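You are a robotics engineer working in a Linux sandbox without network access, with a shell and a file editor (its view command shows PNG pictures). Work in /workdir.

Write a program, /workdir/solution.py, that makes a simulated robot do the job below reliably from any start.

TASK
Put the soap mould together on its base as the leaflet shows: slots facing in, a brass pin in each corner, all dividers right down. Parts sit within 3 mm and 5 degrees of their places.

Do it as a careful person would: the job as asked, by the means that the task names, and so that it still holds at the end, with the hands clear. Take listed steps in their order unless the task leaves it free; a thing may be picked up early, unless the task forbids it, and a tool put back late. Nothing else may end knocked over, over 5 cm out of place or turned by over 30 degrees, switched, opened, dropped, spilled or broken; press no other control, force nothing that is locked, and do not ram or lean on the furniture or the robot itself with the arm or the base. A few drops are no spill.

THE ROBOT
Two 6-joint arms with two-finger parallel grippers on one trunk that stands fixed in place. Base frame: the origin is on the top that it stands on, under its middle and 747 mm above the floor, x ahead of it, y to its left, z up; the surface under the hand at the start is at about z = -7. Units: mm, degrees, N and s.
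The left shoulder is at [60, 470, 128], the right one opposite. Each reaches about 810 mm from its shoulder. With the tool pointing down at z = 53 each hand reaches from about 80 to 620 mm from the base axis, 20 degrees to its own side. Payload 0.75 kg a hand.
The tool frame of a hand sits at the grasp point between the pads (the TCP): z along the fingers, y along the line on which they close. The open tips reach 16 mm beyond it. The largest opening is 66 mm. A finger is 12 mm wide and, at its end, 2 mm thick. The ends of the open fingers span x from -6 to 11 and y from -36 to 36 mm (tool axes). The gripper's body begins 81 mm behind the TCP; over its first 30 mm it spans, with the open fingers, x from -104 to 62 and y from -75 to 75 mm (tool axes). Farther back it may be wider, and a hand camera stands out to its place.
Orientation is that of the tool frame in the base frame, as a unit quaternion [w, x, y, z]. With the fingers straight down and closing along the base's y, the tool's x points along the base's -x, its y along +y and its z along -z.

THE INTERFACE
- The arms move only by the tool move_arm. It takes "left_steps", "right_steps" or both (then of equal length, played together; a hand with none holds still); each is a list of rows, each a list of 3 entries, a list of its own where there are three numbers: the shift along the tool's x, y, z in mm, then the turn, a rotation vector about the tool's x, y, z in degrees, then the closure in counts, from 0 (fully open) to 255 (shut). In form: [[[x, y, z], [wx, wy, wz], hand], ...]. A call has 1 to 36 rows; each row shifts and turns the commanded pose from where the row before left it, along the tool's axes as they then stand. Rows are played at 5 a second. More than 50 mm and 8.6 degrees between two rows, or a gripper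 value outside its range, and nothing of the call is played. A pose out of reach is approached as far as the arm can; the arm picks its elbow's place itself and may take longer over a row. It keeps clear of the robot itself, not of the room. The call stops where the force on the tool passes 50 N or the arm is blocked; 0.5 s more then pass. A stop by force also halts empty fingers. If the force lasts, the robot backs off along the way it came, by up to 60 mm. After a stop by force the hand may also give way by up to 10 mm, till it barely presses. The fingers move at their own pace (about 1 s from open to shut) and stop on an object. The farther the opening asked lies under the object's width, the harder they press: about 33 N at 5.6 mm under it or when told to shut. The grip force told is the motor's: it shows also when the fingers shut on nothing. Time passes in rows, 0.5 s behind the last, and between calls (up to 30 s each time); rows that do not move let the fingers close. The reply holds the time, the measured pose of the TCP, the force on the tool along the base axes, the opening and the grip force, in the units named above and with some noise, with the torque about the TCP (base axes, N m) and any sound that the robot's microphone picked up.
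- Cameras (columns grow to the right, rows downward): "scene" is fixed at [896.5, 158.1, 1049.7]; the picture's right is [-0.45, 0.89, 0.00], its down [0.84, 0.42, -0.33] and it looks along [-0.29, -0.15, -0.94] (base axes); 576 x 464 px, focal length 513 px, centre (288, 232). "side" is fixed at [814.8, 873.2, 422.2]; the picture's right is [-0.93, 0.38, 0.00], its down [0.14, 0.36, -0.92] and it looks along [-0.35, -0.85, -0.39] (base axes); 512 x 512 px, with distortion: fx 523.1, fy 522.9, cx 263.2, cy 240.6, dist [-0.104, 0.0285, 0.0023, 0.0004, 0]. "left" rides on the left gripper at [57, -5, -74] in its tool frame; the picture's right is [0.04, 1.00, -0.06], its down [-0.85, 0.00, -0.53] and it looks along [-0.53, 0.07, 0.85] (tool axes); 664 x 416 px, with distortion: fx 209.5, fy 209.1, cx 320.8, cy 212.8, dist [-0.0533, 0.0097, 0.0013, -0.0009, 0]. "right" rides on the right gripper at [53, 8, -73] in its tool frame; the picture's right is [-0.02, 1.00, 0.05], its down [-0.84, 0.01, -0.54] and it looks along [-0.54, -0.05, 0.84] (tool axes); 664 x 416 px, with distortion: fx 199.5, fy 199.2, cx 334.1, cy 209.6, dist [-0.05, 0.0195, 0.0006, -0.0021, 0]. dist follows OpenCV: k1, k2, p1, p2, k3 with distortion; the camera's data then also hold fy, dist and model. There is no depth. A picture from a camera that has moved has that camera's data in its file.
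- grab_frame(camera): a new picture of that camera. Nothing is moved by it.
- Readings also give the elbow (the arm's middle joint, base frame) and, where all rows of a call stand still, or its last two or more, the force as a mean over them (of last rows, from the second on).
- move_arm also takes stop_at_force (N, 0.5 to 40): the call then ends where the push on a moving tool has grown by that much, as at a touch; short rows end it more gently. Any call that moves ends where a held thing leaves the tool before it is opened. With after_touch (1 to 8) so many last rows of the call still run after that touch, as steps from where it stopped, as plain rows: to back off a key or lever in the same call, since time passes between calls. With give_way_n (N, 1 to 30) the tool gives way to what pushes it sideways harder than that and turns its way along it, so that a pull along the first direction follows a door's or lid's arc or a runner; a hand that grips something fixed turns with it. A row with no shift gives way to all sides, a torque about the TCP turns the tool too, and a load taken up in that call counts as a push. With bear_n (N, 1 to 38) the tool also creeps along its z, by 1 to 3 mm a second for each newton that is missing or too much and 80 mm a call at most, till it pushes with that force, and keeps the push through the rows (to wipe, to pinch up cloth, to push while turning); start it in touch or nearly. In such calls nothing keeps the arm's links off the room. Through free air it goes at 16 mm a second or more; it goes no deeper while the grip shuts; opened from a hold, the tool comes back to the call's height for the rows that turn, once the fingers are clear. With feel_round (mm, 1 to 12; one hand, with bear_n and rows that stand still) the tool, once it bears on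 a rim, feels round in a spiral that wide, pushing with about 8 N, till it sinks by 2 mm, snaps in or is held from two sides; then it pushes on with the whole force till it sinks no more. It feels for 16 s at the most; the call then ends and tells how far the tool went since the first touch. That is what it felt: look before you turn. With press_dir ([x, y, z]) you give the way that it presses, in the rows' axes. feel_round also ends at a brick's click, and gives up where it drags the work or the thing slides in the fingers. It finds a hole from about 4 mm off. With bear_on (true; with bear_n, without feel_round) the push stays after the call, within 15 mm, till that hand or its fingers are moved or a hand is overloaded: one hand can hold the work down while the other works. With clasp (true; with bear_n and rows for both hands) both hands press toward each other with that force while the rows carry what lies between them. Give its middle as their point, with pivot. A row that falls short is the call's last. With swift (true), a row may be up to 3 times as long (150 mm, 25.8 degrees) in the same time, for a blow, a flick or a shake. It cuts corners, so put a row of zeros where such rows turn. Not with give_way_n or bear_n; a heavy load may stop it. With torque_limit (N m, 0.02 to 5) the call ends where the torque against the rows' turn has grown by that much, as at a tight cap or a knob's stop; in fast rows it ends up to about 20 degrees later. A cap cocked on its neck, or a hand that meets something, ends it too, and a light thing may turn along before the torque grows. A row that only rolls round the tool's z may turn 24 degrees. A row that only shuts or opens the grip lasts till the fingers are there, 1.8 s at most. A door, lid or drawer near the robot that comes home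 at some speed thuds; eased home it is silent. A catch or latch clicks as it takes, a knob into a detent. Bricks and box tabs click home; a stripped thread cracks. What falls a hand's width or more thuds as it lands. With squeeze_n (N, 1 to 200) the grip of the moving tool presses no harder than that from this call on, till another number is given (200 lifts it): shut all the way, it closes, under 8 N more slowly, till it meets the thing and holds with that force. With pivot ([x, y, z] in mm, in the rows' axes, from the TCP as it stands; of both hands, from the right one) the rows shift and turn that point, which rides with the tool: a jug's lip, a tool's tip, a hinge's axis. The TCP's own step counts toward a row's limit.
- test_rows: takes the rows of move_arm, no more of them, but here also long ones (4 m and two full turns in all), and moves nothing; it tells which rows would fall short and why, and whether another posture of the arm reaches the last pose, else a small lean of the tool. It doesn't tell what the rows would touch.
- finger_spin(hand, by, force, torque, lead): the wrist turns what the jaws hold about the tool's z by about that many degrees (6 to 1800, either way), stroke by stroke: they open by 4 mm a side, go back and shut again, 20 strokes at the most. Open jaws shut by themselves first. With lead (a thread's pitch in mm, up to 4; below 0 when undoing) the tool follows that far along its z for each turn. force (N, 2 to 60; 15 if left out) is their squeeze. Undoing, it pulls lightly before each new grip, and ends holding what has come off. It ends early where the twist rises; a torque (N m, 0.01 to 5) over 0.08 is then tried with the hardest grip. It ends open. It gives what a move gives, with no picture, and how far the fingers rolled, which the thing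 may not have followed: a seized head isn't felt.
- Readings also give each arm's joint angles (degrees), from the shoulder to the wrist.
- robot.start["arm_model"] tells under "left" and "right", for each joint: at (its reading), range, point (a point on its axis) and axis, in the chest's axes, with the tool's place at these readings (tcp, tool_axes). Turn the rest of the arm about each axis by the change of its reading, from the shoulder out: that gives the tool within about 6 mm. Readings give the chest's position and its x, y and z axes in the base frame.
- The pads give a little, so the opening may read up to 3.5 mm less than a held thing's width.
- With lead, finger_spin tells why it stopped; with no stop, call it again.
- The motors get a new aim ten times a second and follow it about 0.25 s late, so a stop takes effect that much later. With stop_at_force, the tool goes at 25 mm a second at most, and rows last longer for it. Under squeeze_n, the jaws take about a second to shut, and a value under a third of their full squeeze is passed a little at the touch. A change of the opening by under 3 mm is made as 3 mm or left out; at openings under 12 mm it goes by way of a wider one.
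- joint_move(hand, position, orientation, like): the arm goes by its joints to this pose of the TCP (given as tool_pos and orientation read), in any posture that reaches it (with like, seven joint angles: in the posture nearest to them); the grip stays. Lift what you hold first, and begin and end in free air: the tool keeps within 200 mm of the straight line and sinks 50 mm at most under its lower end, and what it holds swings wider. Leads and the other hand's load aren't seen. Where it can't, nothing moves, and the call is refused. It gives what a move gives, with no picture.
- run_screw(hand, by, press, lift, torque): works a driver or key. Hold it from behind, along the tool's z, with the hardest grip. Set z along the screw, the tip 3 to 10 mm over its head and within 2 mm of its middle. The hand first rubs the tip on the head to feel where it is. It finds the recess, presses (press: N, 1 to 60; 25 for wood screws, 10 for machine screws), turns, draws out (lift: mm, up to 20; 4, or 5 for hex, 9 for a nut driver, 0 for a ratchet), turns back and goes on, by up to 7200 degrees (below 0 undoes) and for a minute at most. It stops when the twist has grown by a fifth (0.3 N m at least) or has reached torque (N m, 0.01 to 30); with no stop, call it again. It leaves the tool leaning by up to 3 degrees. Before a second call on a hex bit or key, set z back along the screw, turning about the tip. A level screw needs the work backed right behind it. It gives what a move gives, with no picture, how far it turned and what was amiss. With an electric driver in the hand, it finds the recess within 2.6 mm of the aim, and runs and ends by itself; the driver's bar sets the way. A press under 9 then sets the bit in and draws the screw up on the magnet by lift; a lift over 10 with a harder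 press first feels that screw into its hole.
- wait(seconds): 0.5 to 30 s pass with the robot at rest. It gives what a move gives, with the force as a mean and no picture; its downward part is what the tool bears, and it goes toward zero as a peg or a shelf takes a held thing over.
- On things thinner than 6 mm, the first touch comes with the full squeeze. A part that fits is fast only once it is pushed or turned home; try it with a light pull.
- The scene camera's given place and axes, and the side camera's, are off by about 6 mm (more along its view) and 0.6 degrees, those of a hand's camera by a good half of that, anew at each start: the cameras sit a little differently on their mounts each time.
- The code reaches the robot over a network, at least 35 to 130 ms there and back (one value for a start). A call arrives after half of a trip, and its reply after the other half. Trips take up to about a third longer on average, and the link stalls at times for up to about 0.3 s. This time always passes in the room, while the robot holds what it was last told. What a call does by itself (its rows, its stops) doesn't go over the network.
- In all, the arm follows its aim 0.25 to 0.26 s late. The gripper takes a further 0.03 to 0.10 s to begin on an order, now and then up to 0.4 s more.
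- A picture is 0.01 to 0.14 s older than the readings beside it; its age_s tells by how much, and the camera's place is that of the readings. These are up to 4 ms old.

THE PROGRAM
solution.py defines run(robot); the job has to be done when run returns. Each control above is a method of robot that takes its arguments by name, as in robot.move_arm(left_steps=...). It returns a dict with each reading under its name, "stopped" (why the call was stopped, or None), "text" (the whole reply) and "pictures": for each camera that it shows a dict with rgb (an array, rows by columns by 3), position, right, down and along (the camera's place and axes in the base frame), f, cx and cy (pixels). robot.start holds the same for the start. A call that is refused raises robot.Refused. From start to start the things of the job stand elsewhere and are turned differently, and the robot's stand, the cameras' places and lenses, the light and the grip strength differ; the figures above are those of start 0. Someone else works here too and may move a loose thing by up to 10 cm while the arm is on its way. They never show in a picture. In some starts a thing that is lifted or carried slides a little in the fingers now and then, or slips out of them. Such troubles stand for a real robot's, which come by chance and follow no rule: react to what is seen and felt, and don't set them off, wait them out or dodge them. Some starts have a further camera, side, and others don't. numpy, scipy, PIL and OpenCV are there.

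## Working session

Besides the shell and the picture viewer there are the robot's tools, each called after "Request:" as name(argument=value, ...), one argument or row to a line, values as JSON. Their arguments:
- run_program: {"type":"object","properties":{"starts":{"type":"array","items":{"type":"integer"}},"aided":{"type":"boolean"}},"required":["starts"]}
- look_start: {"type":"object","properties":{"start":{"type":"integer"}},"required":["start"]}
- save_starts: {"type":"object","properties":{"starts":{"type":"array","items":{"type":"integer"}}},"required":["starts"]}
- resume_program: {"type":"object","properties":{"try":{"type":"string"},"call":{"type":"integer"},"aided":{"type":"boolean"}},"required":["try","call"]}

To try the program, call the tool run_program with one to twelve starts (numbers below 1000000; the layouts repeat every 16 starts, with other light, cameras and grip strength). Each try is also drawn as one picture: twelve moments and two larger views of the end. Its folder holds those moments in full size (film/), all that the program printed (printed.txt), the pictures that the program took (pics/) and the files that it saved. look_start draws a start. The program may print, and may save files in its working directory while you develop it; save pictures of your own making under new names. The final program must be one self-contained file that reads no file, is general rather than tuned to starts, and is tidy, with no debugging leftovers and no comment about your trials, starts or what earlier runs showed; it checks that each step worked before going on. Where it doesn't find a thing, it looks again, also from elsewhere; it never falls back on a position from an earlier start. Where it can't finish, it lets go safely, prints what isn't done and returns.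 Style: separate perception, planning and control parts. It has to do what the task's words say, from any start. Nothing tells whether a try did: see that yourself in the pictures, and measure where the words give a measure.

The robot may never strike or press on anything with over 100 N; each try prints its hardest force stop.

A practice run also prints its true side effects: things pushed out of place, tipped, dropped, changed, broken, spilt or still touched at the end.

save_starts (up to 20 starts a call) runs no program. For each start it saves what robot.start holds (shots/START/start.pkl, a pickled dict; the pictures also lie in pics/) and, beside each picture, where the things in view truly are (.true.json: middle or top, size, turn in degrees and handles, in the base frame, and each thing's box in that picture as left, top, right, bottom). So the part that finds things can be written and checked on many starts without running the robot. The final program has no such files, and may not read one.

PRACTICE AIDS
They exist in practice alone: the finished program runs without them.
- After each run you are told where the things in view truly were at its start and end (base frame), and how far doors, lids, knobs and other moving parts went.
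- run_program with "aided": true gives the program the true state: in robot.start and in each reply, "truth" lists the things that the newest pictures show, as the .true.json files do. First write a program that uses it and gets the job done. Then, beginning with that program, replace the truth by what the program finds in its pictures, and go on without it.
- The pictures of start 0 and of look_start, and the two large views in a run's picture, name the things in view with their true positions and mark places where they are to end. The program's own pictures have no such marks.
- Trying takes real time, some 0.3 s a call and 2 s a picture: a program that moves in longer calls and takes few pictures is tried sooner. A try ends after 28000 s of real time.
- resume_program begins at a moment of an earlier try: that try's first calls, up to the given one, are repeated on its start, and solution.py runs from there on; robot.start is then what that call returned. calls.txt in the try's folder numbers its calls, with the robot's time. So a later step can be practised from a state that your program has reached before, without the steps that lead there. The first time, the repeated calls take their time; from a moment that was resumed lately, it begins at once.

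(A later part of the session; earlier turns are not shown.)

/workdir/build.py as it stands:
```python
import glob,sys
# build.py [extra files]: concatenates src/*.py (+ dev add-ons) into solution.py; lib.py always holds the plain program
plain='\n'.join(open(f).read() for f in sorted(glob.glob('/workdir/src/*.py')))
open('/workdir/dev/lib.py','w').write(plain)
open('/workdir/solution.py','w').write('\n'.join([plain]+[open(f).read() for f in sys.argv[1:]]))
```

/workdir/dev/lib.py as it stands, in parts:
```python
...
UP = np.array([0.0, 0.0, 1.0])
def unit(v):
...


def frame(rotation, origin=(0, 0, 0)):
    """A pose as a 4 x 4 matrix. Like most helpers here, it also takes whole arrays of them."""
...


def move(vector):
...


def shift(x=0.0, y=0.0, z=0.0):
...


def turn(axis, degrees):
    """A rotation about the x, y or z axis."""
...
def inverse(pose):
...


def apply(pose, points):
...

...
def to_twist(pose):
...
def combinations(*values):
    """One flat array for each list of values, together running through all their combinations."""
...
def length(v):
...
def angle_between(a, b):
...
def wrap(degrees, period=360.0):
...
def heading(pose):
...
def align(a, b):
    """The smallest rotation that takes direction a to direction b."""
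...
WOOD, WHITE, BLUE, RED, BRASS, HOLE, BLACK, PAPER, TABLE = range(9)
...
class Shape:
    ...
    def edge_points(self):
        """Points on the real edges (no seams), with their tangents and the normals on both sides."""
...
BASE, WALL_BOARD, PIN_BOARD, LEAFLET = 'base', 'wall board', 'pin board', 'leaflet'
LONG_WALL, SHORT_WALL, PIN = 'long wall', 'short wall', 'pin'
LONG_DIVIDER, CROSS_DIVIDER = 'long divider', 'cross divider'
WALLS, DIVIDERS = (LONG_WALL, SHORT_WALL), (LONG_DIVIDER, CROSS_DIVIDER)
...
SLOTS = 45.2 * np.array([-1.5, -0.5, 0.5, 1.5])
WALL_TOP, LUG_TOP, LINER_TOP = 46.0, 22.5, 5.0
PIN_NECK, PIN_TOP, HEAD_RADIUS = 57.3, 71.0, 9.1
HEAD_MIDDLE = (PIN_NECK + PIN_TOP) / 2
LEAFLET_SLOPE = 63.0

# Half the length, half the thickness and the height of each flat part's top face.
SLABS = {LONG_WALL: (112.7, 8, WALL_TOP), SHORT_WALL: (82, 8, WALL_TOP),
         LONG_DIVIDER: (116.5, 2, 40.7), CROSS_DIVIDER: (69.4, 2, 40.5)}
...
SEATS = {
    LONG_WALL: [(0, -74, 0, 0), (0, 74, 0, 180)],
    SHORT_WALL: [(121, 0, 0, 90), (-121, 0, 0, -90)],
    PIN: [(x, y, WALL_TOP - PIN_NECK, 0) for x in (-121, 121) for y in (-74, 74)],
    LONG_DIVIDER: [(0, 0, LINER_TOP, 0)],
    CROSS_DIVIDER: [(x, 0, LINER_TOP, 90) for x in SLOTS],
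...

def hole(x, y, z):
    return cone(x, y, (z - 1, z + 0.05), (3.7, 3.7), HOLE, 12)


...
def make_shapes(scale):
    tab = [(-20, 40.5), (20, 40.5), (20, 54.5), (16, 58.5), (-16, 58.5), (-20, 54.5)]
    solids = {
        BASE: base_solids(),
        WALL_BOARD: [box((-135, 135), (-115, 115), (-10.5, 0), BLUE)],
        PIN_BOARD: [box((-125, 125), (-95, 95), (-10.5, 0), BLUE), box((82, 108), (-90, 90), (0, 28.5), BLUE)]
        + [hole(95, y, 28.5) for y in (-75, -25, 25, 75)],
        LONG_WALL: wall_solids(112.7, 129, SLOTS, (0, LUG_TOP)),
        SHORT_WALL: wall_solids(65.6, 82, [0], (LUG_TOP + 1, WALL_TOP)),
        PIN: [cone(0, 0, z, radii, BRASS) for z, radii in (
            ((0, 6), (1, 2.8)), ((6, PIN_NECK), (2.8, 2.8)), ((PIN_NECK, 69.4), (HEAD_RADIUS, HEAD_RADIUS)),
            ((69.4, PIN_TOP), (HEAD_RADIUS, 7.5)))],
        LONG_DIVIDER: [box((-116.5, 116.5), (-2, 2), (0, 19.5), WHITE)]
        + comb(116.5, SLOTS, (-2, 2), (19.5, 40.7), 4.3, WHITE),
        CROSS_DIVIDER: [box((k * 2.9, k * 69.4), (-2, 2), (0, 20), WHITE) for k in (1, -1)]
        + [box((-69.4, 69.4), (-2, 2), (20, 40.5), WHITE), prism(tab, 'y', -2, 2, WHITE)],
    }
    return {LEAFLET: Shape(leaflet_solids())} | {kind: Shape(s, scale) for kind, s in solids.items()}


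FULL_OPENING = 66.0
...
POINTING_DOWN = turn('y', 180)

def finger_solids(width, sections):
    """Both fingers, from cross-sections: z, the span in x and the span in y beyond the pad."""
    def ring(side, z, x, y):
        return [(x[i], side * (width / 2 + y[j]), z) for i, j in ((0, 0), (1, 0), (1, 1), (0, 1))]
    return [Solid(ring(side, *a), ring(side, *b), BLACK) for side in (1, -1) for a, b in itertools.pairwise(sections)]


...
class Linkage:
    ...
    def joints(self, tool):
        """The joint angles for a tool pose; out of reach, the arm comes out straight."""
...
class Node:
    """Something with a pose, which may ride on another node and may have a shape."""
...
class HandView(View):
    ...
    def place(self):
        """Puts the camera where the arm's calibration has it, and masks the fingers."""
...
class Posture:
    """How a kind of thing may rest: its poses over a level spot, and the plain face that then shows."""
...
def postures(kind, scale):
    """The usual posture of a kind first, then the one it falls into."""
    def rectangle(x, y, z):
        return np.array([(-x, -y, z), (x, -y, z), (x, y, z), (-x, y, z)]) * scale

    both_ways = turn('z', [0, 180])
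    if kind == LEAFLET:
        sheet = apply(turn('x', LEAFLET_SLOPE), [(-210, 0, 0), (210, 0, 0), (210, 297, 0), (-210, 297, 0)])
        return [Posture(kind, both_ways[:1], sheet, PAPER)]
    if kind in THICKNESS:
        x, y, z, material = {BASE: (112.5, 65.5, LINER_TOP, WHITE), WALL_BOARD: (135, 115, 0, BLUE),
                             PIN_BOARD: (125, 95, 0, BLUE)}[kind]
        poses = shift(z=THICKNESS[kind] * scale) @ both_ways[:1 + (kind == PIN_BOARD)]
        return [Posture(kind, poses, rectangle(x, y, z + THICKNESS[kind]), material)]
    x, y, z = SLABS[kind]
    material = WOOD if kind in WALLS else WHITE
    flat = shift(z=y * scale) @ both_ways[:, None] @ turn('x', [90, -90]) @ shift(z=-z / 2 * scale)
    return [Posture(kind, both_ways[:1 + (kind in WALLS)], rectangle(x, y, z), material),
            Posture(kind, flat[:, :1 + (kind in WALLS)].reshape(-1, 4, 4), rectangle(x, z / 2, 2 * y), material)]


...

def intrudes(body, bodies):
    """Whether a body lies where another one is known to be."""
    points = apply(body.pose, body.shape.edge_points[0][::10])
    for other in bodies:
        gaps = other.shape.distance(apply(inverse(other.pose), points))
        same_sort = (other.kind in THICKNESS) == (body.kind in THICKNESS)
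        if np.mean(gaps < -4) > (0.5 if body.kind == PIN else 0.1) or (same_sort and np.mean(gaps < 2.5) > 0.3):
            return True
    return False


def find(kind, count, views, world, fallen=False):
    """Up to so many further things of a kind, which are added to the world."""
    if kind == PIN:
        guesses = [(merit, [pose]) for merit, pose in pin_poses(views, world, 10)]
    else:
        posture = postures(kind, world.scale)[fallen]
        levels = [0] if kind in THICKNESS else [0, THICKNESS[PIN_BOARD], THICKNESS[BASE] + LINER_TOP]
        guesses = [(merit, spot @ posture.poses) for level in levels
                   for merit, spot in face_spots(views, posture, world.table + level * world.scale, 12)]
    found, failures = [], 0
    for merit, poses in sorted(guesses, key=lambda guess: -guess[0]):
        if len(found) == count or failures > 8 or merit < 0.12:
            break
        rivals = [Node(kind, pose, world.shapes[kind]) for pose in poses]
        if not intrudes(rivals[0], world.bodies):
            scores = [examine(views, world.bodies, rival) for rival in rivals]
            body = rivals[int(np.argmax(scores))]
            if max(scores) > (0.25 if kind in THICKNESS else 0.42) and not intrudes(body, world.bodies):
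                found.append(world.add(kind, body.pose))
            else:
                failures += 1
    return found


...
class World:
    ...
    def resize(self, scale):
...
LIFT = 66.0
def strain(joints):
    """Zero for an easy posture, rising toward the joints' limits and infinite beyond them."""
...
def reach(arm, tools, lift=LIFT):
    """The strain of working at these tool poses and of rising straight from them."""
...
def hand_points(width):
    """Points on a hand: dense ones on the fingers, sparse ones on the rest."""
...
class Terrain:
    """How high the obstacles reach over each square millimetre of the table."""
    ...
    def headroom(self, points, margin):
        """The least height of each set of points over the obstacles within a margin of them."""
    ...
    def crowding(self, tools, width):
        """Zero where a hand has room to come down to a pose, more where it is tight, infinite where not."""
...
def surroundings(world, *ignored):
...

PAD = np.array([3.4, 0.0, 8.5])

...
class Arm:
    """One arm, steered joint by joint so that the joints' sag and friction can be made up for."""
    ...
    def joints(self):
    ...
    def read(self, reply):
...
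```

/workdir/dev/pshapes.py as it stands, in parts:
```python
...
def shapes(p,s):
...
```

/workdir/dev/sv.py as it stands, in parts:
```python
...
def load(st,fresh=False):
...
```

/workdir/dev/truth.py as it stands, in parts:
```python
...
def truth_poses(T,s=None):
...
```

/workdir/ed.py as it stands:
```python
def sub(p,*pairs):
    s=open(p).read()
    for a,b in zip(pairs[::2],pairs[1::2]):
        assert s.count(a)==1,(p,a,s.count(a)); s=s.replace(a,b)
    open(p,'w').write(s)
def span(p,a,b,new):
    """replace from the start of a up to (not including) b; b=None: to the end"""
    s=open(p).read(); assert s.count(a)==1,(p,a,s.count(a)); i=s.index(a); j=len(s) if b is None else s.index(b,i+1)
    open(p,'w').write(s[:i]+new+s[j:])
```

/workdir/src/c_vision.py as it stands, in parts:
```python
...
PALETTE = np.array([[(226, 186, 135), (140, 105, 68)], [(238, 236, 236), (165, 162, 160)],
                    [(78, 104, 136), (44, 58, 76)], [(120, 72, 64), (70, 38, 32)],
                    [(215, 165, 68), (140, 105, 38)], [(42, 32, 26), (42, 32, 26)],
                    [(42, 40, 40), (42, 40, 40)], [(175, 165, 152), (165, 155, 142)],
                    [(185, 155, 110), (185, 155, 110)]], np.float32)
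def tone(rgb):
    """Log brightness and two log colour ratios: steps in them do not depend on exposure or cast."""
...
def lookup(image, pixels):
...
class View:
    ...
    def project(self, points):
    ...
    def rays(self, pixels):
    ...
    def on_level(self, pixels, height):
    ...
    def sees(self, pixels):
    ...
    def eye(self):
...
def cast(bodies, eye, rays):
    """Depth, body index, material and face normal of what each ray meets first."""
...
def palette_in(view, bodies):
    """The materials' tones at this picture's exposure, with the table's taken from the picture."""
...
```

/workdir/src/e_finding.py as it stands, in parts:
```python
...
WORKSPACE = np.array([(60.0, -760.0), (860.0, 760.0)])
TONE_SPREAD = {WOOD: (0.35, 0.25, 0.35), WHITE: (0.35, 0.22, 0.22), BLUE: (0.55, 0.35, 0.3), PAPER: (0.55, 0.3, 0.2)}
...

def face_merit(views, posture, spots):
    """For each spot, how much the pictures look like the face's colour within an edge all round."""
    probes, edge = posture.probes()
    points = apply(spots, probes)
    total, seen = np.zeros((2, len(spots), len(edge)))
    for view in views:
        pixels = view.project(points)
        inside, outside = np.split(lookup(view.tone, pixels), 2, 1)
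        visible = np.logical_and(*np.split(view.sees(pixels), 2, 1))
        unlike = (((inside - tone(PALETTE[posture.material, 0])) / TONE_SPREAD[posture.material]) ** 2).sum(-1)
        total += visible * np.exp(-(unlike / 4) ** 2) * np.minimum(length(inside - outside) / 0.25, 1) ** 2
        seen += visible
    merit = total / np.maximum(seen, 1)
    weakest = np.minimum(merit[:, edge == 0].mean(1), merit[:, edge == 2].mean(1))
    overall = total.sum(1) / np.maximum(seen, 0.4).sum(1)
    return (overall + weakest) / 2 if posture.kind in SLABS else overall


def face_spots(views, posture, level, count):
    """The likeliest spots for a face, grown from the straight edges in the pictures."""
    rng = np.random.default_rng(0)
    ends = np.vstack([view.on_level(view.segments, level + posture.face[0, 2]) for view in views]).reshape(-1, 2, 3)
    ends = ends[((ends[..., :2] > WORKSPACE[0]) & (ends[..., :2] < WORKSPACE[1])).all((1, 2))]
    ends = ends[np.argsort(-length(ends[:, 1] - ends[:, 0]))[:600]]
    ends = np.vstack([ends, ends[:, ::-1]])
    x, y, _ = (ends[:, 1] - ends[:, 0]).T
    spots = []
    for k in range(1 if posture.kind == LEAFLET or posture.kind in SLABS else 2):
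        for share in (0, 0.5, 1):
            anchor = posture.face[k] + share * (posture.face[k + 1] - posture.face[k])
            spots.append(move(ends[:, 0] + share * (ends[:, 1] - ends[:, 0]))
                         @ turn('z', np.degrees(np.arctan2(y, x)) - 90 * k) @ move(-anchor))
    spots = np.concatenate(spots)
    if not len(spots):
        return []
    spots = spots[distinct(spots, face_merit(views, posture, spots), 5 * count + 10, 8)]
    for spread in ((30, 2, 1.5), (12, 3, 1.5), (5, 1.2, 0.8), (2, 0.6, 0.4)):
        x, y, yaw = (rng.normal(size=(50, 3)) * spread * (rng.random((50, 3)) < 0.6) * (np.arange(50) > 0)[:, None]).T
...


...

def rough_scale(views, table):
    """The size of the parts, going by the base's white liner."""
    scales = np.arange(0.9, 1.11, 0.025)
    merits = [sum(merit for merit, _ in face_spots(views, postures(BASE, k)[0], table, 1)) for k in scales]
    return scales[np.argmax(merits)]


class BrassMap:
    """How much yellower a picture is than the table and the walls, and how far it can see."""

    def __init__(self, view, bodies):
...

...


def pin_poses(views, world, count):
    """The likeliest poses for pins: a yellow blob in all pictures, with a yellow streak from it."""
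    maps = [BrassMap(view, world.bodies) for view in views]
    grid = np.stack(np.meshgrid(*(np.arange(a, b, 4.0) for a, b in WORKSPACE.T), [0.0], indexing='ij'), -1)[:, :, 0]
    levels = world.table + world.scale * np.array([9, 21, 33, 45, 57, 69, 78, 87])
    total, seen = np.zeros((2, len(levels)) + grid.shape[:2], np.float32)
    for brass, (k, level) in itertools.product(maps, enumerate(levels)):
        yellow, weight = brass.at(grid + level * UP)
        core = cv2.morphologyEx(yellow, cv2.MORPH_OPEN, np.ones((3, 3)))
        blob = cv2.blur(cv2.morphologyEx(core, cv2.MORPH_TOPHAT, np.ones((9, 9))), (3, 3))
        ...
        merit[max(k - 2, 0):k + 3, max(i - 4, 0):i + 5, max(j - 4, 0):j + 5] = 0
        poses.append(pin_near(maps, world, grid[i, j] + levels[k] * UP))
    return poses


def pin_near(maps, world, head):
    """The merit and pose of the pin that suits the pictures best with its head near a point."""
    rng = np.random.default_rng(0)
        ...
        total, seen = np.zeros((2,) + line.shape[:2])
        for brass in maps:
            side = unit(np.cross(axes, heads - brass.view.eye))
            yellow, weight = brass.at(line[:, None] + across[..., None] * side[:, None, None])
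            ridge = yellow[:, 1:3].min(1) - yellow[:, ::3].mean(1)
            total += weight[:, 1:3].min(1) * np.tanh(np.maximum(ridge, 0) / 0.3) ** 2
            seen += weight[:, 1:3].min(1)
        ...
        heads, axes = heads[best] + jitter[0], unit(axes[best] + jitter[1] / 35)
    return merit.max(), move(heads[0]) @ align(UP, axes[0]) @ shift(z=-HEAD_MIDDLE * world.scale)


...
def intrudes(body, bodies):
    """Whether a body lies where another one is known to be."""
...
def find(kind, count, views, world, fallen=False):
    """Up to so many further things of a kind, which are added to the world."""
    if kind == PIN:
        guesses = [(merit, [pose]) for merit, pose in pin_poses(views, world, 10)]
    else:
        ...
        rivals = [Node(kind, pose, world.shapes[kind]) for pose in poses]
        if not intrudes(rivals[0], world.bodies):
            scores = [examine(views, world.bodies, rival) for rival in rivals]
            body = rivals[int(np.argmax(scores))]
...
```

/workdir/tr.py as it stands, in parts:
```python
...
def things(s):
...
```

View /workdir/v/a.png

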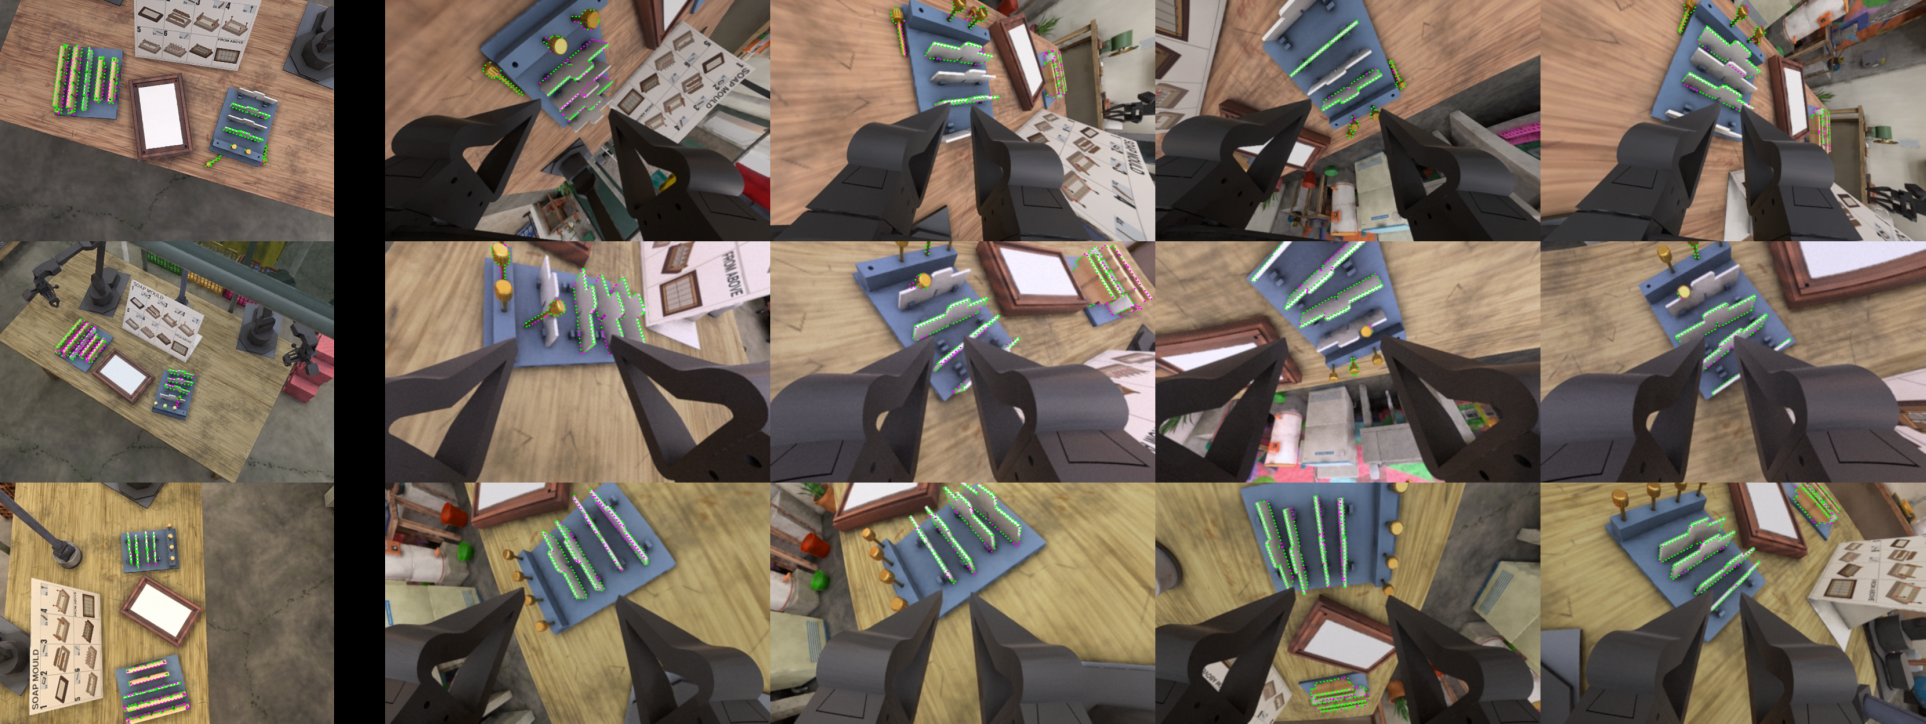

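```bash
cd /workdir && python - <<'EOF'
from ed import *
p='src/e_finding.py'
span(p,'def face_merit(','    spots = []','''class Scan:
    """A picture together with what the known bodies hide and explain in it."""

    def __init__(self, view, bodies):
        self.view = view
        grid = np.mgrid[1:view.size[1]:3, 1:view.size[0]:3][::-1].transpose(1, 2, 0)
        depth, _, material, _ = cast(bodies, view.eye, view.rays(grid.reshape(-1, 2)))
        self.depth, material = (cv2.resize(np.float32(a).reshape(grid.shape[:2]), view.size.tolist(),
                                           interpolation=cv2.INTER_NEAREST) for a in (depth.clip(0, 9e3), material))
        near_wood, near_pin = (cv2.dilate(np.float32(material == m), np.ones((7, 7))) for m in (WOOD, BRASS))
        self.yellow = (palette_in(view, bodies)[TABLE, 0, 2] - view.tone[..., 2] - 0.25 * near_wood) * (1 - near_pin)

    def at(self, image, points):
        """An image's values at these points, and what this picture's word counts for there."""
        pixels, distance = self.view.project(points), length(points - self.view.eye)
        shown = self.view.sees(pixels) & (lookup(self.depth, pixels) > distance - 6)
        return lookup(image, pixels), shown * np.minimum(1, 1.3 * self.view.focal[0] / distance) ** 2


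def looks_like(tones, material):
    return np.exp(-((((tones - tone(PALETTE[material, 0])) / TONE_SPREAD[material]) ** 2).sum(-1) / 4) ** 2)


def face_merit(scans, posture, spots):
    """For each spot, how much the pictures look like the face's colour within an edge all round."""
    probes, edge = posture.probes()
    points = apply(spots, probes)
    total, seen = np.zeros((2, len(spots), len(edge)))
    for scan in scans:
        (inside, outside), (weight, _) = (np.split(a, 2, 1) for a in scan.at(scan.view.tone, points))
        step = length(inside - outside) if posture.material != WHITE else (inside - outside)[..., 0]
        total += weight * looks_like(inside, posture.material) * np.clip(step / 0.25, 0, 1) ** 2
        seen += weight
    merit = total / np.maximum(seen, 0.15)
    weakest = np.minimum(merit[:, edge == 0].mean(1), merit[:, edge == 2].mean(1))
    overall = total.sum(1) / np.maximum(seen, 0.15).sum(1)
    return (overall + weakest) / 2 if posture.kind in SLABS else overall


def face_edges(scan, posture, level):
    """The straight edges, laid on a level, that have the face's colour on their left."""
    ends = scan.view.on_level(scan.view.segments, level).reshape(-1, 2, 3)
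    ends = ends[((ends[..., :2] > WORKSPACE[0]) & (ends[..., :2] < WORKSPACE[1])).all((1, 2))]
    ends = np.vstack([ends, ends[:, ::-1]])
    tones, weight = scan.at(scan.view.tone, ends.mean(1) + 2.5 * np.cross(UP, unit(ends[:, 1] - ends[:, 0])))
    worth = looks_like(tones, posture.material) * np.sqrt(weight) * np.minimum(length(ends[:, 1] - ends[:, 0]), 50)
    return ends[np.argsort(-worth)[:min(100, np.sum(worth > 8))]]


def face_spots(scans, posture, level, count):
    """The likeliest spots for a face, grown from the straight edges in the pictures."""
    rng = np.random.default_rng(0)
    ends = np.vstack([face_edges(scan, posture, level + posture.face[0, 2]) for scan in scans])
    x, y, _ = (ends[:, 1] - ends[:, 0]).T
''')
s=open(p).read().replace("face_merit(views, posture","face_merit(scans, posture").replace("def rough_scale(views, table):","def rough_scale(views, table):").replace("    scales = np.arange(0.9, 1.11, 0.025)\n","    scales, scans = np.arange(0.9, 1.11, 0.025), [Scan(view, []) for view in views]\n").replace("face_spots(views,","face_spots(scans,"); open(p,'w').write(s)
span(p,'class BrassMap:','    grid = np.stack(np.meshgrid(*(np.arange(a, b, 4.0)','''def pin_poses(scans, world, count):
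    """The likeliest poses for pins: a yellow blob in all pictures, with a yellow streak from it."""
''')
sub(p,'''    for brass, (k, level) in itertools.product(maps, enumerate(levels)):
        yellow, weight = brass.at(grid + level * UP)
        core = cv2.morphologyEx(yellow, cv2''','''    for scan, (k, level) in itertools.product(scans, enumerate(levels)):
        yellow, weight = scan.at(scan.yellow, grid + level * UP)
        core = cv2.morphologyEx(yellow.clip(0), cv2''',
'pin_near(maps, world, grid','pin_near(scans, world, grid',
'''def pin_near(maps, world, head):
    """The merit and pose of the pin that suits the pictures best with its head near a point."""''','''def pin_near(scans, world, head):
    """The merit of a pin with its head near a point, and its poses: the best suited and the upright one."""''',
'''        for brass in maps:
            side = unit(np.cross(axes, heads - brass.view.eye))
            yellow, weight = brass.at(line[:, None] + across[..., None] * side[:, None, None])
            ridge = yellow[:, 1:3].min(1) - yellow[:, ::3].mean(1)
''','''        for scan in scans:
            side = unit(np.cross(axes, heads - scan.view.eye))
            yellow, weight = scan.at(scan.yellow, line[:, None] + across[..., None] * side[:, None, None])
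            ridge = yellow[:, 1:3].min(1) - np.maximum(yellow[:, ::3].max(1), -0.4 * (behind > 5))
''',
"    return merit.max(), move(heads[0]) @ align(UP, axes[0]) @ shift(z=-HEAD_MIDDLE * world.scale)",
"    return merit.max(), move(heads[0]) @ [align(UP, axes[0]), np.eye(4)] @ shift(z=-HEAD_MIDDLE * world.scale)",
'''    if kind == PIN:
        guesses = [(merit, [pose]) for merit, pose in pin_poses(views, world, 10)]''','''    scans = [Scan(view, world.bodies) for view in views]
    if kind == PIN:
        guesses = pin_poses(scans, world, 10)''',
'''        if not intrudes(rivals[0], world.bodies):
''','''        rivals = [rival for rival in rivals if not intrudes(rival, world.bodies)]
        if rivals:
''')
EOF
python build.py; export OMP_NUM_THREADS=1 OPENBLAS_NUM_THREADS=1; (python dev/t_parts.py 16 17 18 20 21 & python dev/t_parts.py 22 23 25 26 28 30; wait)
```

```text
16 | lw [57,51,66,73] e=[3,3] 9s | sw [62,63,84,72] e=[3,2] 8s | ld [80] e=[3] 7s | cd [81,75,77,83] e=[2,3,3,3] 4s | pp [78,37,76,20,64,65,40,37,19,61,75] e=[3,2,4,4] 4s 
17 | lw [55,41,70,61] e=[6,6] 8s | sw [64,56,76,75] e=[6,6] 7s | ld [72] e=[6] 7s | cd [72,66,59,80] e=[4,4,4,4] 5s | pp [80,31,74,36,73,74,9,75,71] e=[4,4,4,5] 4s 
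18 | lw [50,63,75,63] e=[6,6] 9s | sw [59,66,82,77] e=[6,6] 8s | ld [75] e=[6] 7s | cd [81,82,81,78] e=[3,3,3,4] 5s | pp [76,65,68,22,43,8,72,72] e=[5,2,3,5] 5s 
20 | lw [58,47,42,56] e=[4,4] 10s | sw [56,61,55,62] e=[4,4] 9s | ld [76] e=[4] 9s | cd [47,86,82,81] e=[2,1,2,2] 6s | pp [80,33,75,77,72,72,66,53] e=[4,3,3,4] 5s 
21 | lw [58,46,70,56] e=[2,1] 10s | sw [54,62,80,70] e=[2,2] 9s | ld [75] e=[1] 7s | cd [63,75,86,93] e=[2,2,2,2] 5s | pp [79,27,83,52,15,7,37,10,7,74,72,3,10,7,4,8,2,19] e=[3,1,3] 5s 
22 | lw [47,54,57,68] e=[3,4] 9s | sw [65,68,77,67] e=[3,3] 8s | ld [83] e=[3] 7s | cd [73,81,82,78] e=[2,1,1,2] 5s | pp [83,25,84,30,83,85,86,86] e=[2,2,3,2] 4s 
23 | lw [48,59,71,60] e=[2,1] 8s | sw [67,62,79,82] e=[1,0] 7s | ld [86] e=[0] 7s | cd [69,76,89,90] e=[1,2,1,2] 5s | pp [79,76,18,12,76,65,72,32,14,8,17,8,79,78] e=[1,0,2,1] 5s 
25 | lw [40,50,46,66] e=[5,5] 9s | sw [54,52,77,79] e=[5,4] 8s | ld [72] e=[4] 8s | cd [70,59,71,68] e=[5,4,4,4] 5s | pp [73,51,75,16,72,73,74,67,70] e=[3,5,2,4] 5s 
26 | lw [17,19,43,50,47,40] e=[3,3] 7s | sw [68,75,73,67] e=[3,3] 6s | ld [80] e=[3] 6s | cd [82,74,70,57] e=[2,2,2,3] 4s | pp [28,10,19,10,15,12,18,12,22,8,72,72,64,65,9,10,21,9,71,73] e=[3,3,3] 4s 
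28 | lw [47,57,49,62] e=[2,2] 10s | sw [55,59,69,73] e=[2,1] 9s | ld [85] e=[1] 8s | cd [69,77,77,83] e=[1,0,0,0] 5s | pp [83,24,80,25,79,83,10,77,77] e=[1,1,2,1] 5s 
30 | lw [45,51,63,73] e=[4,4] 9s | sw [52,60,58,65] e=[3,4] 8s | ld [73] e=[4] 7s | cd [71,73,73,79] e=[4,5,5,5] 5s | pp [13,7,17,7,61,63,17,7,18,7,21,8,13,6,11,6,12,5,61,61] e=[5,5] 5s 
```

```bash
cd /workdir && python - <<'EOF'
from ed import *
sub('src/b_models.py',"[hole(95, y, 28.5) for y in (-75, -25, 25, 75)]","[hole(x, y, 28.5) for x, y, _ in PIN_STOCK]",
"LEAFLET_SLOPE = 63.0\n","LEAFLET_SLOPE = 63.0\nPIN_STOCK = np.array([(95, y, 0.5) for y in (-75, -25, 25, 75)])\n",
"""

def hole(x, y, z):""","""
# How far over its place a part first meets what guides it, and the kind of part that this guide is.
ENTRY = {LONG_WALL: 7.3, SHORT_WALL: LUG_TOP, PIN: PIN_NECK, LONG_DIVIDER: 41.0, CROSS_DIVIDER: 41.0}
GUIDE = {LONG_WALL: None, SHORT_WALL: LONG_WALL, PIN: SHORT_WALL, LONG_DIVIDER: SHORT_WALL, CROSS_DIVIDER: LONG_WALL}


def hole(x, y, z):""",
"""

def finger_solids(""","""
# Balls (x, y, z, radius) that together cover a hand.
HAND_BALLS = np.array([(3.4, 0, 9, 7), (2, 0, -3, 11), (1, 0, -20, 17), (0, 0, -42, 30), (0, 0, -68, 36),
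                       (0, 52, -93, 28), (0, -52, -93, 28), (0, 0, -105, 42), (54, 0, -84, 25), (-55, 0, -115, 34),
                       (-92, 0, -112, 28), (0, 0, -145, 44), (0, 0, -195, 44)])


def finger_solids(""")
sub('src/e_finding.py',"        guesses = pin_poses(scans, world, 10)\n","""        guesses = [(1, [board.pose @ move(spot * world.scale)]) for board in world.of_kind(PIN_BOARD)
                   for spot in PIN_STOCK] + pin_poses(scans, world, 14)
""","failures > 8","failures > 12",
"def intrudes(",'''def slot_side(views, bodies, wall):
    """How much more the wall's +y side shows dark slots than its other side does."""
    low, high = wall.shape.low, wall.shape.high
    x, k = combinations(SLOTS if wall.kind == LONG_WALL else [0], range(5))
    spots = np.c_[x, np.array([(8.3, 16), (8.3, 24), (8.3, 32), (8.3, 38), (6.2, 46.3)])[k]] * high[2] / WALL_TOP
    total, seen = np.zeros((2, 2))
    for view, (side, sign) in itertools.product(views, enumerate((1, -1))):
        points = apply(wall.pose, spots * (1, sign, 1) + np.outer((-9, 9, -1.5, 0, 1.5), (1, 0, 0))[:, None])
        pixels, sight = view.project(points), (points - view.eye).reshape(-1, 3)
        free = (cast(bodies, view.eye, unit(sight))[0] > length(sight) - 0.3).reshape(5, -1)
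        weight = (free & view.sees(pixels)).all(0) * np.minimum(length(pixels[1] - pixels[0]) / 18, 1) ** 2
        light = lookup(view.tone, pixels)[..., 0]
        total[side] += weight @ np.tanh((light[:2].min(0) - light[2:].min(0)) / 0.25).clip(0)
        seen[side] += weight.sum()
    return -np.diff((total + 0.3) / (seen + 1))[0]


def intrudes(''',"    low, high = wall.shape.low, wall.shape.high\n","    scale = wall.shape.high[2] / WALL_TOP\n","* high[2] / WALL_TOP\n","* scale\n",
"""                found.append(world.add(kind, body.pose))
""","""                backward = kind in WALLS and slot_side(views, world.bodies + [body], body) < 0
                found.append(world.add(kind, body.pose @ turn('z', 180 * backward)))
""","Posture(kind, both_ways[:1 + (kind in WALLS)], rectangle","Posture(kind, both_ways[:1], rectangle",
"both_ways[:, None] @ turn('x', [90, -90])","both_ways @ turn('x', 90)","flat[:, :1 + (kind in WALLS)].reshape(-1, 4, 4)","flat")
span('src/g_planning.py','PAD = np.array',None,'''def balls(arm, joints):
    """Centres and radii of balls that cover an arm and its hand."""
    frames = arm.linkage.frames(joints)
    forearm = np.moveaxis(np.linspace(frames[2][..., :3, 3], frames[3][..., :3, 3], 7), 0, -2)
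    return np.concatenate([apply(frames[5], HAND_BALLS[:, :3]), forearm], -2), np.r_[HAND_BALLS[:, 3], [42] * 7]


def gap(first, second):
    """The least distance between two sets of balls."""
    (a, r), (b, s) = first, second
    return (length(a[..., :, None, :] - b[..., None, :, :]) - r[:, None] - s).min((-1, -2))
''')
EOF
cat > src/f_world.py <<'EOF'

# ======================================================================================================
# Perception: what is where
# ======================================================================================================


class Seat:
    """The place of one part on the base."""

    def __init__(self, world, kind, place):
        self.world, self.kind, self.place = world, kind, place

    @property
    def local(self):
        return move(np.multiply(self.place[:3], self.world.scale)) @ turn('z', self.place[3])

    @property
    def pose(self):
        return self.world.base.pose @ self.local

    @property
    def ends(self):
        """Two points at the far ends of the part, in its frame."""
        half = SLABS[self.kind][0] if self.kind in SLABS else 0
        return np.array([(-half, 0, 20), (half, 0, 20 if half else PIN_TOP)]) * self.world.scale

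    def relative(self, body):
        """A part's pose in the seat's frame, leaving out the turns that make no difference."""
        pose = inverse(self.pose) @ body.pose
        period = 360 if self.kind in WALLS else 180 if self.kind in DIVIDERS else 0.01
        return pose @ turn('z', wrap(heading(pose), period) - heading(pose))

    def misfit(self, body):
        """How far a part's worse end is beside and above its place, and how far the part is turned."""
        pose = self.relative(body)
        offsets = apply(pose, self.ends) - self.ends
        return length(offsets[:, :2]).max(), offsets[:, 2].max(), length(to_twist(pose)[3:])

    @property
    def occupant(self):
        """The part that has entered this seat, whether it is right down or not."""
        for body in self.world.of_kind(self.kind):
            beside, above, turned = self.misfit(body)
            if body.parent in (None, self.world.base) and beside < 6 and above < ENTRY[self.kind] - 3 and turned < 10:
                return body
        return None

    def mating_pose(self):
        """The seat's pose, shifted along with the parts that guide into it."""
        guides = [seat for seat in self.world.seats if seat.kind == GUIDE[self.kind] and seat.occupant]
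        if not guides:
            return self.pose
        ends = self.ends * (1, 1, 0) + ENTRY[self.kind] * self.world.scale * UP
        moved = []
        for end in apply(self.pose, ends):
            guide = min(guides, key=lambda seat: length(seat.pose[:3, 3] - end))
            moved.append(apply(inverse(self.pose) @ guide.occupant.pose @ inverse(guide.pose), end))
        x, y, _ = moved[1] - moved[0]
        return self.pose @ shift(*np.mean(moved, 0)[:2]) @ turn('z', np.degrees(np.arctan2(y, x)))


class World:
    """All that is known about the things on the table."""

    def __init__(self):
        self.table, self.scale, self.shapes = -6.0, 1.0, make_shapes(1.0)
        self.bodies = []
        self.seats = [Seat(self, kind, place) for kind, places in SEATS.items() for place in places]

    def add(self, kind, pose):
        self.bodies.append(Node(kind, pose, self.shapes[kind]))
        return self.bodies[-1]

    def of_kind(self, *kinds):
        return [body for body in self.bodies if body.kind in kinds]

    @property
    def base(self):
        return self.of_kind(BASE)[0]

    @property
    def stands(self):
        return self.of_kind(BASE, WALL_BOARD, PIN_BOARD)

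    @property
    def mould(self):
        return [self.base] + [part for seat in self.seats if (part := seat.occupant)]

    def free_seats(self, kind):
        return [seat for seat in self.seats if seat.kind == kind and not seat.occupant]

    def loose(self, *kinds):
        mould = self.mould
        return [body for body in self.of_kind(*kinds) if body not in mould]

    def resize(self, scale):
        self.scale, self.shapes = scale, make_shapes(scale)
        for body in self.bodies:
            body.shape = self.shapes[body.kind]
EOF
cat > src/g_planning2.py <<'EOF'

# ======================================================================================================
# Planning: which hand takes which part how, and where it changes hands
# ======================================================================================================

PAD = np.array([3.4, 0.0, 8.5])
HANDOVER_COST = 1.6
BACK_OFF = 45.0


def pinch(x, z, lean, flip, shallow=0.0):
    """The tool's pose in a part's frame, with the pads on its two faces at x and z."""
    return shift(x, 0, z) @ turn('y', lean) @ turn('z', flip) @ POINTING_DOWN @ move(-PAD - shallow * UP)


def symmetries(kind):
    return turn('z', np.arange(0, 360, 15) if kind == PIN else [0, 180] if kind in DIVIDERS else [0])


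def open_width(width):
    """How wide the fingers come to a part."""
    return min(width + 14, FULL_OPENING)


@dataclass
class Grasps:
    """Ways to hold a part: tool poses in its frame, widths, costs, and extra costs for seating it so."""

    poses: np.ndarray
    widths: np.ndarray
    costs: np.ndarray
    seating: np.ndarray

    def __getitem__(self, index):
        return Grasps(self.poses[index], self.widths[index], self.costs[index], self.seating[index])

    def clash(self, other):
        """For each pair of grasps, the cost of two hands having them at once."""
        mine, theirs = (apply(g.poses, HAND_BALLS[:, :3]).astype(np.float32) for g in (self, other))
        room = np.array([gap((hand, HAND_BALLS[:, 3]), (theirs, HAND_BALLS[:, 3])) for hand in mine])
        return np.where(room < 14, np.inf, np.clip(1 - room / 40, 0, 1))


def grasp_families(kind, scale):
    """Groups of grasps: poses, the width, the cost and the cost of seating."""
    def sweep(low, high, step=10):
        leans = np.arange(low, high + 1, step)
        return combinations(np.unique(np.r_[leans, -leans]), (0, 180))

    if kind == PIN:
        lean, flip = sweep(0, 120)
        blind = (lean * np.where(flip, -1, 1) > 10) & (np.abs(lean) < 55)
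        yield pinch(0, HEAD_MIDDLE * scale, lean, flip), 2 * HEAD_RADIUS * scale, 0, (lean / 70) ** 2 + 0.4 * blind
        for z in (22, 38):
            yield pinch(0, z * scale, *sweep(75, 165, 15), shallow=2), 5.6 * scale, 0.4, np.inf
        return
    _, half, top = np.multiply(SLABS[kind], scale)
    spots = {LONG_WALL: [(0, 31, 0), (45, 31, 0.6)], SHORT_WALL: [(13, 31, 0), (42, 31, 0.5)],
             LONG_DIVIDER: [(0, 29, 0), (45, 29, 0.4), (88, 29, 1.3)],
             CROSS_DIVIDER: [(0, 48, 0), (38, 31, 0.6)]}[kind]
    lean, flip = sweep(0, 60)
    for x, z, cost in sorted({(k * x * scale, z * scale, cost) for x, z, cost in spots for k in (1, -1)}):
        yield pinch(x, z, lean, flip), 2 * half, cost, (lean / 70) ** 2
        for roll in (90, -90):
            edgewise = pinch(x, 0, *sweep(0, 30, 30), shallow=max(0, 7 - half))
            yield shift(z=top / 2) @ turn('x', roll) @ edgewise, top, 1 + cost, np.inf


def all_grasps(kind, world):
    """The grasps in which the hand touches the part with its pads alone."""
    rows = [(poses, *(np.broadcast_to(value, len(poses)) for value in rest))
            for poses, *rest in grasp_families(kind, world.scale)]
    grasps = Grasps(*(np.concatenate(column) for column in zip(*rows)))
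    room = np.array([[world.shapes[kind].distance(apply(pose, points)).min() for points in hand_points(round(w + 5))]
                     for pose, w in zip(grasps.poses, grasps.widths)])
    return grasps[(room > (1, 8)).all(1)]


def approach_costs(arm, tools, widths, terrain, lift=LIFT):
    """The cost of coming straight down to each of these tool poses."""
    costs = reach(arm, tools, lift)
    for width in np.unique(widths):
        chosen = np.isfinite(costs) & (widths == width)
        costs[chosen] += terrain.crowding(tools[chosen], width)
    return costs


class Transfers:
    """The ways in which one kind of part can get from where it lies into its seats."""

    def __init__(self, kind, world, arms):
        self.kind, self.world, self.arms = kind, world, arms
        self.grasps, self.turns = all_grasps(kind, world), symmetries(kind)
        self.lift = ENTRY[kind] * world.scale + 14
        x, z, yaw, pitch, roll = combinations((390, 450), (170, 220), np.arange(0, 360, 20),
                                              (-70, -35, 0, 35, 70), (-90, -45, 0, 45, 90))
        self.meetings = (shift(x, 0, world.table + z) @ turn('z', yaw) @ turn('y', pitch) @ turn('x', roll)
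                         @ move(-world.shapes[kind].centre))
        self.meeting_costs = z / 1000 + (kind != PIN) * ((pitch / 100) ** 2 + (roll / 150) ** 2)
        self.skyline = Terrain(world.table + 95, world.of_kind(LEAFLET))
        self.offers = [self.offer_costs(arm, self.grasps) for arm in arms]
        chances = np.exp(-10 * self.offers[0]).T @ np.exp(-10 * self.offers[1])
        with np.errstate(divide='ignore'):
            passing = HANDOVER_COST + self.grasps.clash(self.grasps) - np.minimum(np.log(chances) / 10, 0)
        self.passing = [passing, passing.T]

    def offer_costs(self, arm, grasps):
        """For each meeting place and grasp, the cost of a hand being there and backing off."""
        tools = self.meetings[:, None] @ grasps.poses
        near, far = arm.linkage.joints(tools), arm.linkage.joints(tools @ shift(z=-BACK_OFF))
        costs = strain(near) + strain(far) + np.where(np.abs(near - far).max(-1) < 30, 0, np.inf)
        easy = np.isfinite(costs)
        centres, radii = balls(arm, near[easy])
        costs[easy] += np.where(self.skyline.headroom(centres - np.outer(radii, UP), 45) > 10, 0, np.inf)
        return costs + self.meeting_costs[:, None] / 2

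    def pick_costs(self, arm, part, terrain):
        """For each of the part's symmetries and each grasp, the cost of picking it up."""
        tools = part.pose @ self.turns[:, None] @ self.grasps.poses
        widths = np.array([open_width(width) for width in self.grasps.widths])
        slant = angle_between(tools[..., :3, 2], -UP)
        askew = np.abs(90 - angle_between(tools[..., :3, 1], UP))
        return approach_costs(arm, tools, widths, terrain, 45) + self.grasps.costs + (slant / 80) ** 2 + askew / 50

    def seat_costs(self, arm, grasps, seats, terrain):
        """For each seat, symmetry and grasp, the cost of putting the part in."""
        tools = np.array([seat.pose for seat in seats])[:, None, None] @ self.turns[:, None] @ grasps.poses
        able = np.isfinite(grasps.seating)
        costs = np.full(tools.shape[:3], np.inf)
        costs[..., able] = approach_costs(arm, tools[:, :, able], grasps.widths[able] + 8, terrain, self.lift)
        return 1.5 * costs + grasps.seating

    def to_go(self, final):
        """For each hand and grasp, the least cost up to the end, by way of up to three handovers."""
        costs = final
        for _ in range(3):
            costs = [np.minimum(final[k], (self.passing[k] + self.grasps.costs + costs[1 - k]).min(1)) for k in (0, 1)]
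        return costs

    def to_hold(self, part, terrain):
        """For each hand and grasp, the least cost of coming to hold a part so."""
        picked = costs = [self.pick_costs(arm, part, terrain).min(0) for arm in self.arms]
        for _ in range(2):
            costs = [np.minimum(picked[k], (self.passing[k] + costs[1 - k]).min(1) + self.grasps.costs) for k in (0, 1)]
        return costs
EOF
python build.py
cat > dev/t_reach.py <<'EOF'
from util import *
import lib,pickle,time,sys,types
from truth import truth_poses,things
def truth_world(st):
    d=pickle.load(open(f'shots/{st}/start.pkl','rb')); T=things(st); s,B=truth_poses(T); w=World(); w.resize(s)
    arms=[Arm(types.SimpleNamespace(start=d),k) for k in('left','right')]
    for k,P in B: w.add(k,P@shift(z=-1.3*s*(k=='base')))
    w.table=w.base.pose[2,3]-32.7*s
    if not w.of_kind(WALL_BOARD):
        W=w.of_kind(*WALLS); w.add(WALL_BOARD,frame(W[0].pose[:3,:3],np.mean([x.pose[:3,3] for x in W],0)))
    for a in T:
        if 'leaflet' in a['name']: w.add(LEAFLET,shift(*a['centre'][:2],w.table)@turn('z',a['yaw'])@shift(0,-86,0))
    return w,arms
if __name__=='__main__':
  for st in map(int,sys.argv[1:]):
    w,arms=truth_world(st); t=time.time()
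    dx,dy,a=combinations(np.arange(-140,41,10),np.arange(-100,101,10),np.arange(-48,49,6)); P=shift(dx,dy)@w.base.pose@turn('z',a)
    ter=surroundings(w,w.base); rim=w.base.shape.edge_points[0]; rim=rim[rim[:,2]<-25][::3]; ok=ter.headroom(apply(P,rim),6)>0; ok|=(dx==0)&(dy==0)&(a==0)
    near=(np.hypot(dx,dy)<=42)&(abs(a)<=24); ok&=near|((dx%20==0)&(dy%20==0)&(a%12==0)); dx,dy,a,P,near=(v[ok] for v in(dx,dy,a,P,near)); C=[]; done=[w.base]
    for k in SEATS:
        tr=Transfers(k,w,arms); parts=w.of_kind(k); H=np.array([tr.to_hold(p,surroundings(w,p)) for p in parts]); seats=w.free_seats(k); mt=Terrain(w.table,done)
        print(k[0]+k.split()[-1][0],len(tr.grasps.poses),H.min((1,2)).round(1),end=' ') ; h=H.min(0)
        for s in seats:
            G=(tr.turns[::2 if k==PIN else 1,None]@tr.grasps.poses); n=len(G); G=G.reshape(-1,4,4); c0=np.tile(tr.grasps.seating,n); f=np.isfinite(c0); c0[f]+=1.5*mt.crowding(s.pose@G[f],tr.grasps.widths[f[:len(f)//n]][0]+8); f=np.isfinite(c0)
            C.append(np.min([(1.5*reach(arm,P[:,None]@(s.local@G[f]),tr.lift)+c0[f]+np.tile(h[i],n)[f]).min(1) for i,arm in enumerate(arms)],0))
        done+=[Node(k,s.pose,w.shapes[k]) for s in seats]
    C=np.minimum(np.array(C).T,20); tot=C.sum(1); print('\n',st,'n',len(P),near.sum(),'t',round(time.time()-t))
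    for name,m in(('still',(dx==0)&(dy==0)&(a==0)),('near',near),('far',near|True)):
        i=np.where(m,tot,1e9).argmin(); print('  ',name,dx[i],dy[i],a[i],' '.join(f'{c:.0f}' if c<20 else 'X' for c in C[i]),round(tot[i]),end='')
    print()
EOF
export OMP_NUM_THREADS=1 OPENBLAS_NUM_THREADS=1; (python dev/t_reach.py 16 17 18 19 20 21 22 23 >v/1.txt & python dev/t_reach.py 24 25 26 27 28 29 30 31 >v/2.txt; wait); cat v/1.txt v/2.txt
```

```text
lw 90 [0. 0.] sw 132 [0. 0.] pp 106 [inf 0.  0.  0.4] ld 154 [0.] cd 92 [0. 0. 0. 0.] 
 16 n 495 363 t 11
   still 0 0 0 0 5 4 0 2 0 X 1 1 1 1 1 1 36   near -40 10 18 0 2 3 0 2 0 2 0 0 1 1 0 0 11   far -80 60 -12 0 3 3 0 1 0 1 0 1 0 0 0 0 10
lw 92 [0. 0.] sw 134 [0. 0.] pp 106 [inf 0.  0.  0.4] ld 156 [0.] cd 94 [0. 0. 0. 0.] 
 17 n 393 295 t 9
   still 0 0 0 3 3 3 0 X X 3 0 3 3 3 1 1 63   near -40 10 -24 1 0 3 0 4 3 4 0 1 1 1 1 1 19   far -120 20 -24 0 1 3 0 4 3 3 0 0 1 0 0 0 14
lw 90 [0. 0.] sw 132 [0. 0.] pp 106 [inf 0.2 1.  0.7] ld 154 [0.] cd 92 [0.  0.  0.  1.1] 
 18 n 119 92 t 9
   still 0 0 0 0 0 0 3 1 1 1 3 0 1 1 3 3 18   near -20 30 -18 1 0 0 3 1 1 1 3 0 0 1 1 1 13   far -80 60 -12 0 0 0 3 1 1 1 2 0 0 0 0 1 10
lw 94 [0. 0.] sw 134 [0. 0.] pp 106 [0. 0. 0. 0.] ld 156 [0.] cd 94 [0. 0. 0. 0.] 
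 19 n 572 400 t 9
   still 0 0 0 3 0 2 X 5 4 0 1 3 3 3 1 0 44   near -40 10 24 3 0 0 3 1 4 0 1 1 1 1 0 0 15   far -80 60 36 3 0 0 3 0 4 0 0 1 0 0 0 0 11
lw 90 [0. 0.] sw 132 [0. 0.] pp 106 [0.4 0.1 0.  0.4] ld 156 [0.] cd 92 [0. 0. 0. 0.] 
 20 n 558 422 t 8
   still 0 0 0 3 0 0 0 3 2 0 0 0 3 3 3 1 19   near -30 20 -18 0 0 3 0 2 2 0 0 0 3 1 1 0 12   far -80 40 -24 0 0 3 0 2 2 0 0 0 1 0 0 0 8
lw 92 [0. 0.] sw 134 [0. 0.] pp 106 [2.2 0.  inf 0. ] ld 156 [0.] cd 94 [0. 0. 0. 0.] 
 21 n 480 418 t 9
   still 0 0 0 0 3 X 0 1 0 2 1 1 0 1 1 1 31   near -30 -20 18 0 1 3 0 1 0 2 1 0 0 1 1 1 11   far -60 -60 0 0 1 3 0 1 0 2 1 0 0 1 1 1 10
lw 90 [0. 0.] sw 134 [0. 0.] pp 106 [inf 0.1 0.1 0.4] ld 156 [0.] cd 92 [0. 0. 0. 0.] 
 22 n 333 246 t 8
   still 0 0 0 0 0 3 0 2 2 3 2 0 1 1 1 1 16   near -40 10 6 0 0 3 0 2 2 2 2 0 1 1 1 1 14   far -120 40 12 0 0 3 0 2 2 2 2 0 1 0 0 0 11
lw 92 [0. 0.] sw 134 [0.  0.1] pp 106 [inf  0. inf  0.] ld 156 [0.] cd 94 [0. 0. 0. 0.] 
 23 n 493 392 t 8
   still 0 0 0 3 1 5 3 1 2 0 1 2 1 1 1 0 20   near -40 10 6 3 0 4 3 0 2 0 1 1 1 0 0 0 14   far -60 -20 12 3 0 0 3 0 2 0 1 0 1 1 0 0 12
lw 94 [0. 0.] sw 134 [0. 0.] pp 106 [0. 0. 0. 0.] ld 156 [0.] cd 94 [0. 0. 0. 0.] 
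 24 n 771 504 t 10
   still 0 0 0 3 3 3 X 2 3 0 0 3 X 1 0 0 59   near -40 -10 24 3 1 3 3 1 3 0 0 3 1 0 0 0 18   far -120 0 -48 3 0 3 0 2 1 0 0 1 0 0 0 0 11
lw 92 [0. 0.] sw 134 [0. 0.] pp 106 [inf  0. inf  0.] ld 156 [0.] cd 94 [0. 0. 0. 0.] 
 25 n 466 379 t 9
   still 0 0 0 1 0 3 0 4 3 2 1 0 1 1 1 0 17   near -40 10 0 0 0 3 0 4 3 2 1 0 1 1 0 0 14   far -60 80 0 1 0 3 0 4 2 1 1 0 0 0 0 0 12
lw 94 [0. 0.] sw 134 [0. 0.] pp 106 [0.5 0.3 0.2 0.1] ld 156 [0.] cd 94 [0.  0.  0.  0.8] 
 26 n 585 396 t 9
   still 0 0 0 0 0 0 1 2 4 3 3 0 1 1 1 1 17   near -40 0 12 0 0 0 0 2 2 3 3 0 1 1 1 1 14   far -120 40 0 0 0 0 0 2 2 2 3 0 1 1 1 1 13
lw 94 [0. 0.] sw 134 [0. 0.] pp 106 [inf 0.2 0.1 0.3] ld 156 [0.] cd 94 [0.  0.  0.8 0.6] 
 27 n 544 462 t 9
   still 0 0 0 0 1 X 0 3 2 5 7 0 1 1 3 3 45   near -40 0 0 0 0 1 0 3 2 5 2 0 1 1 1 3 18   far -20 20 36 0 0 3 0 3 2 3 2 0 1 1 1 1 17
lw 90 [0. 0.] sw 132 [0.  0.1] pp 106 [0. 0. 0. 0.] ld 156 [0.] cd 92 [0. 0. 0. 0.] 
 28 n 482 333 t 8
   still 0 0 0 1 3 X 3 0 0 3 2 3 0 0 0 1 35   near -40 0 12 0 3 3 3 0 0 3 0 1 0 0 0 0 14   far -140 -60 12 0 1 3 0 0 0 3 0 0 0 0 0 0 6
lw 90 [0. 0.] sw 132 [0. 0.] pp 106 [0.7 0.3 0.1 0.1] ld 156 [0.] cd 92 [0. 0. 0. 0.] 
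 29 n 380 319 t 8
   still 0 0 0 0 3 1 0 2 1 4 4 1 2 3 3 3 26   near -40 0 18 0 1 1 0 2 1 4 2 0 1 1 2 3 16   far -100 -20 12 0 0 0 0 2 1 3 2 0 1 1 1 3 13
lw 94 [0.1 0. ] sw 134 [0. 0.] pp 106 [0. 0. 0. 0.] ld 156 [0.] cd 94 [0. 0. 0. 0.] 
 30 n 487 266 t 8
   still 0 0 0 0 3 X 0 2 0 4 2 0 0 1 1 1 35   near -30 -20 0 0 3 1 0 3 0 4 2 0 0 1 1 1 15   far -100 -60 -48 0 0 0 0 0 0 4 4 0 0 1 1 1 11
lw 90 [0. 0.] sw 132 [0. 0.] pp 106 [1.4 0.  0.  0. ] ld 156 [0.] cd 92 [0. 0. 0. 0.] 
 31 n 638 501 t 8
   still 0 0 0 3 1 3 X 2 3 0 0 3 1 0 0 0 35   near -40 0 12 3 0 0 3 0 3 0 0 1 0 0 0 0 10   far -40 0 12 3 0 0 3 0 3 0 0 1 0 0 0 0 10
```

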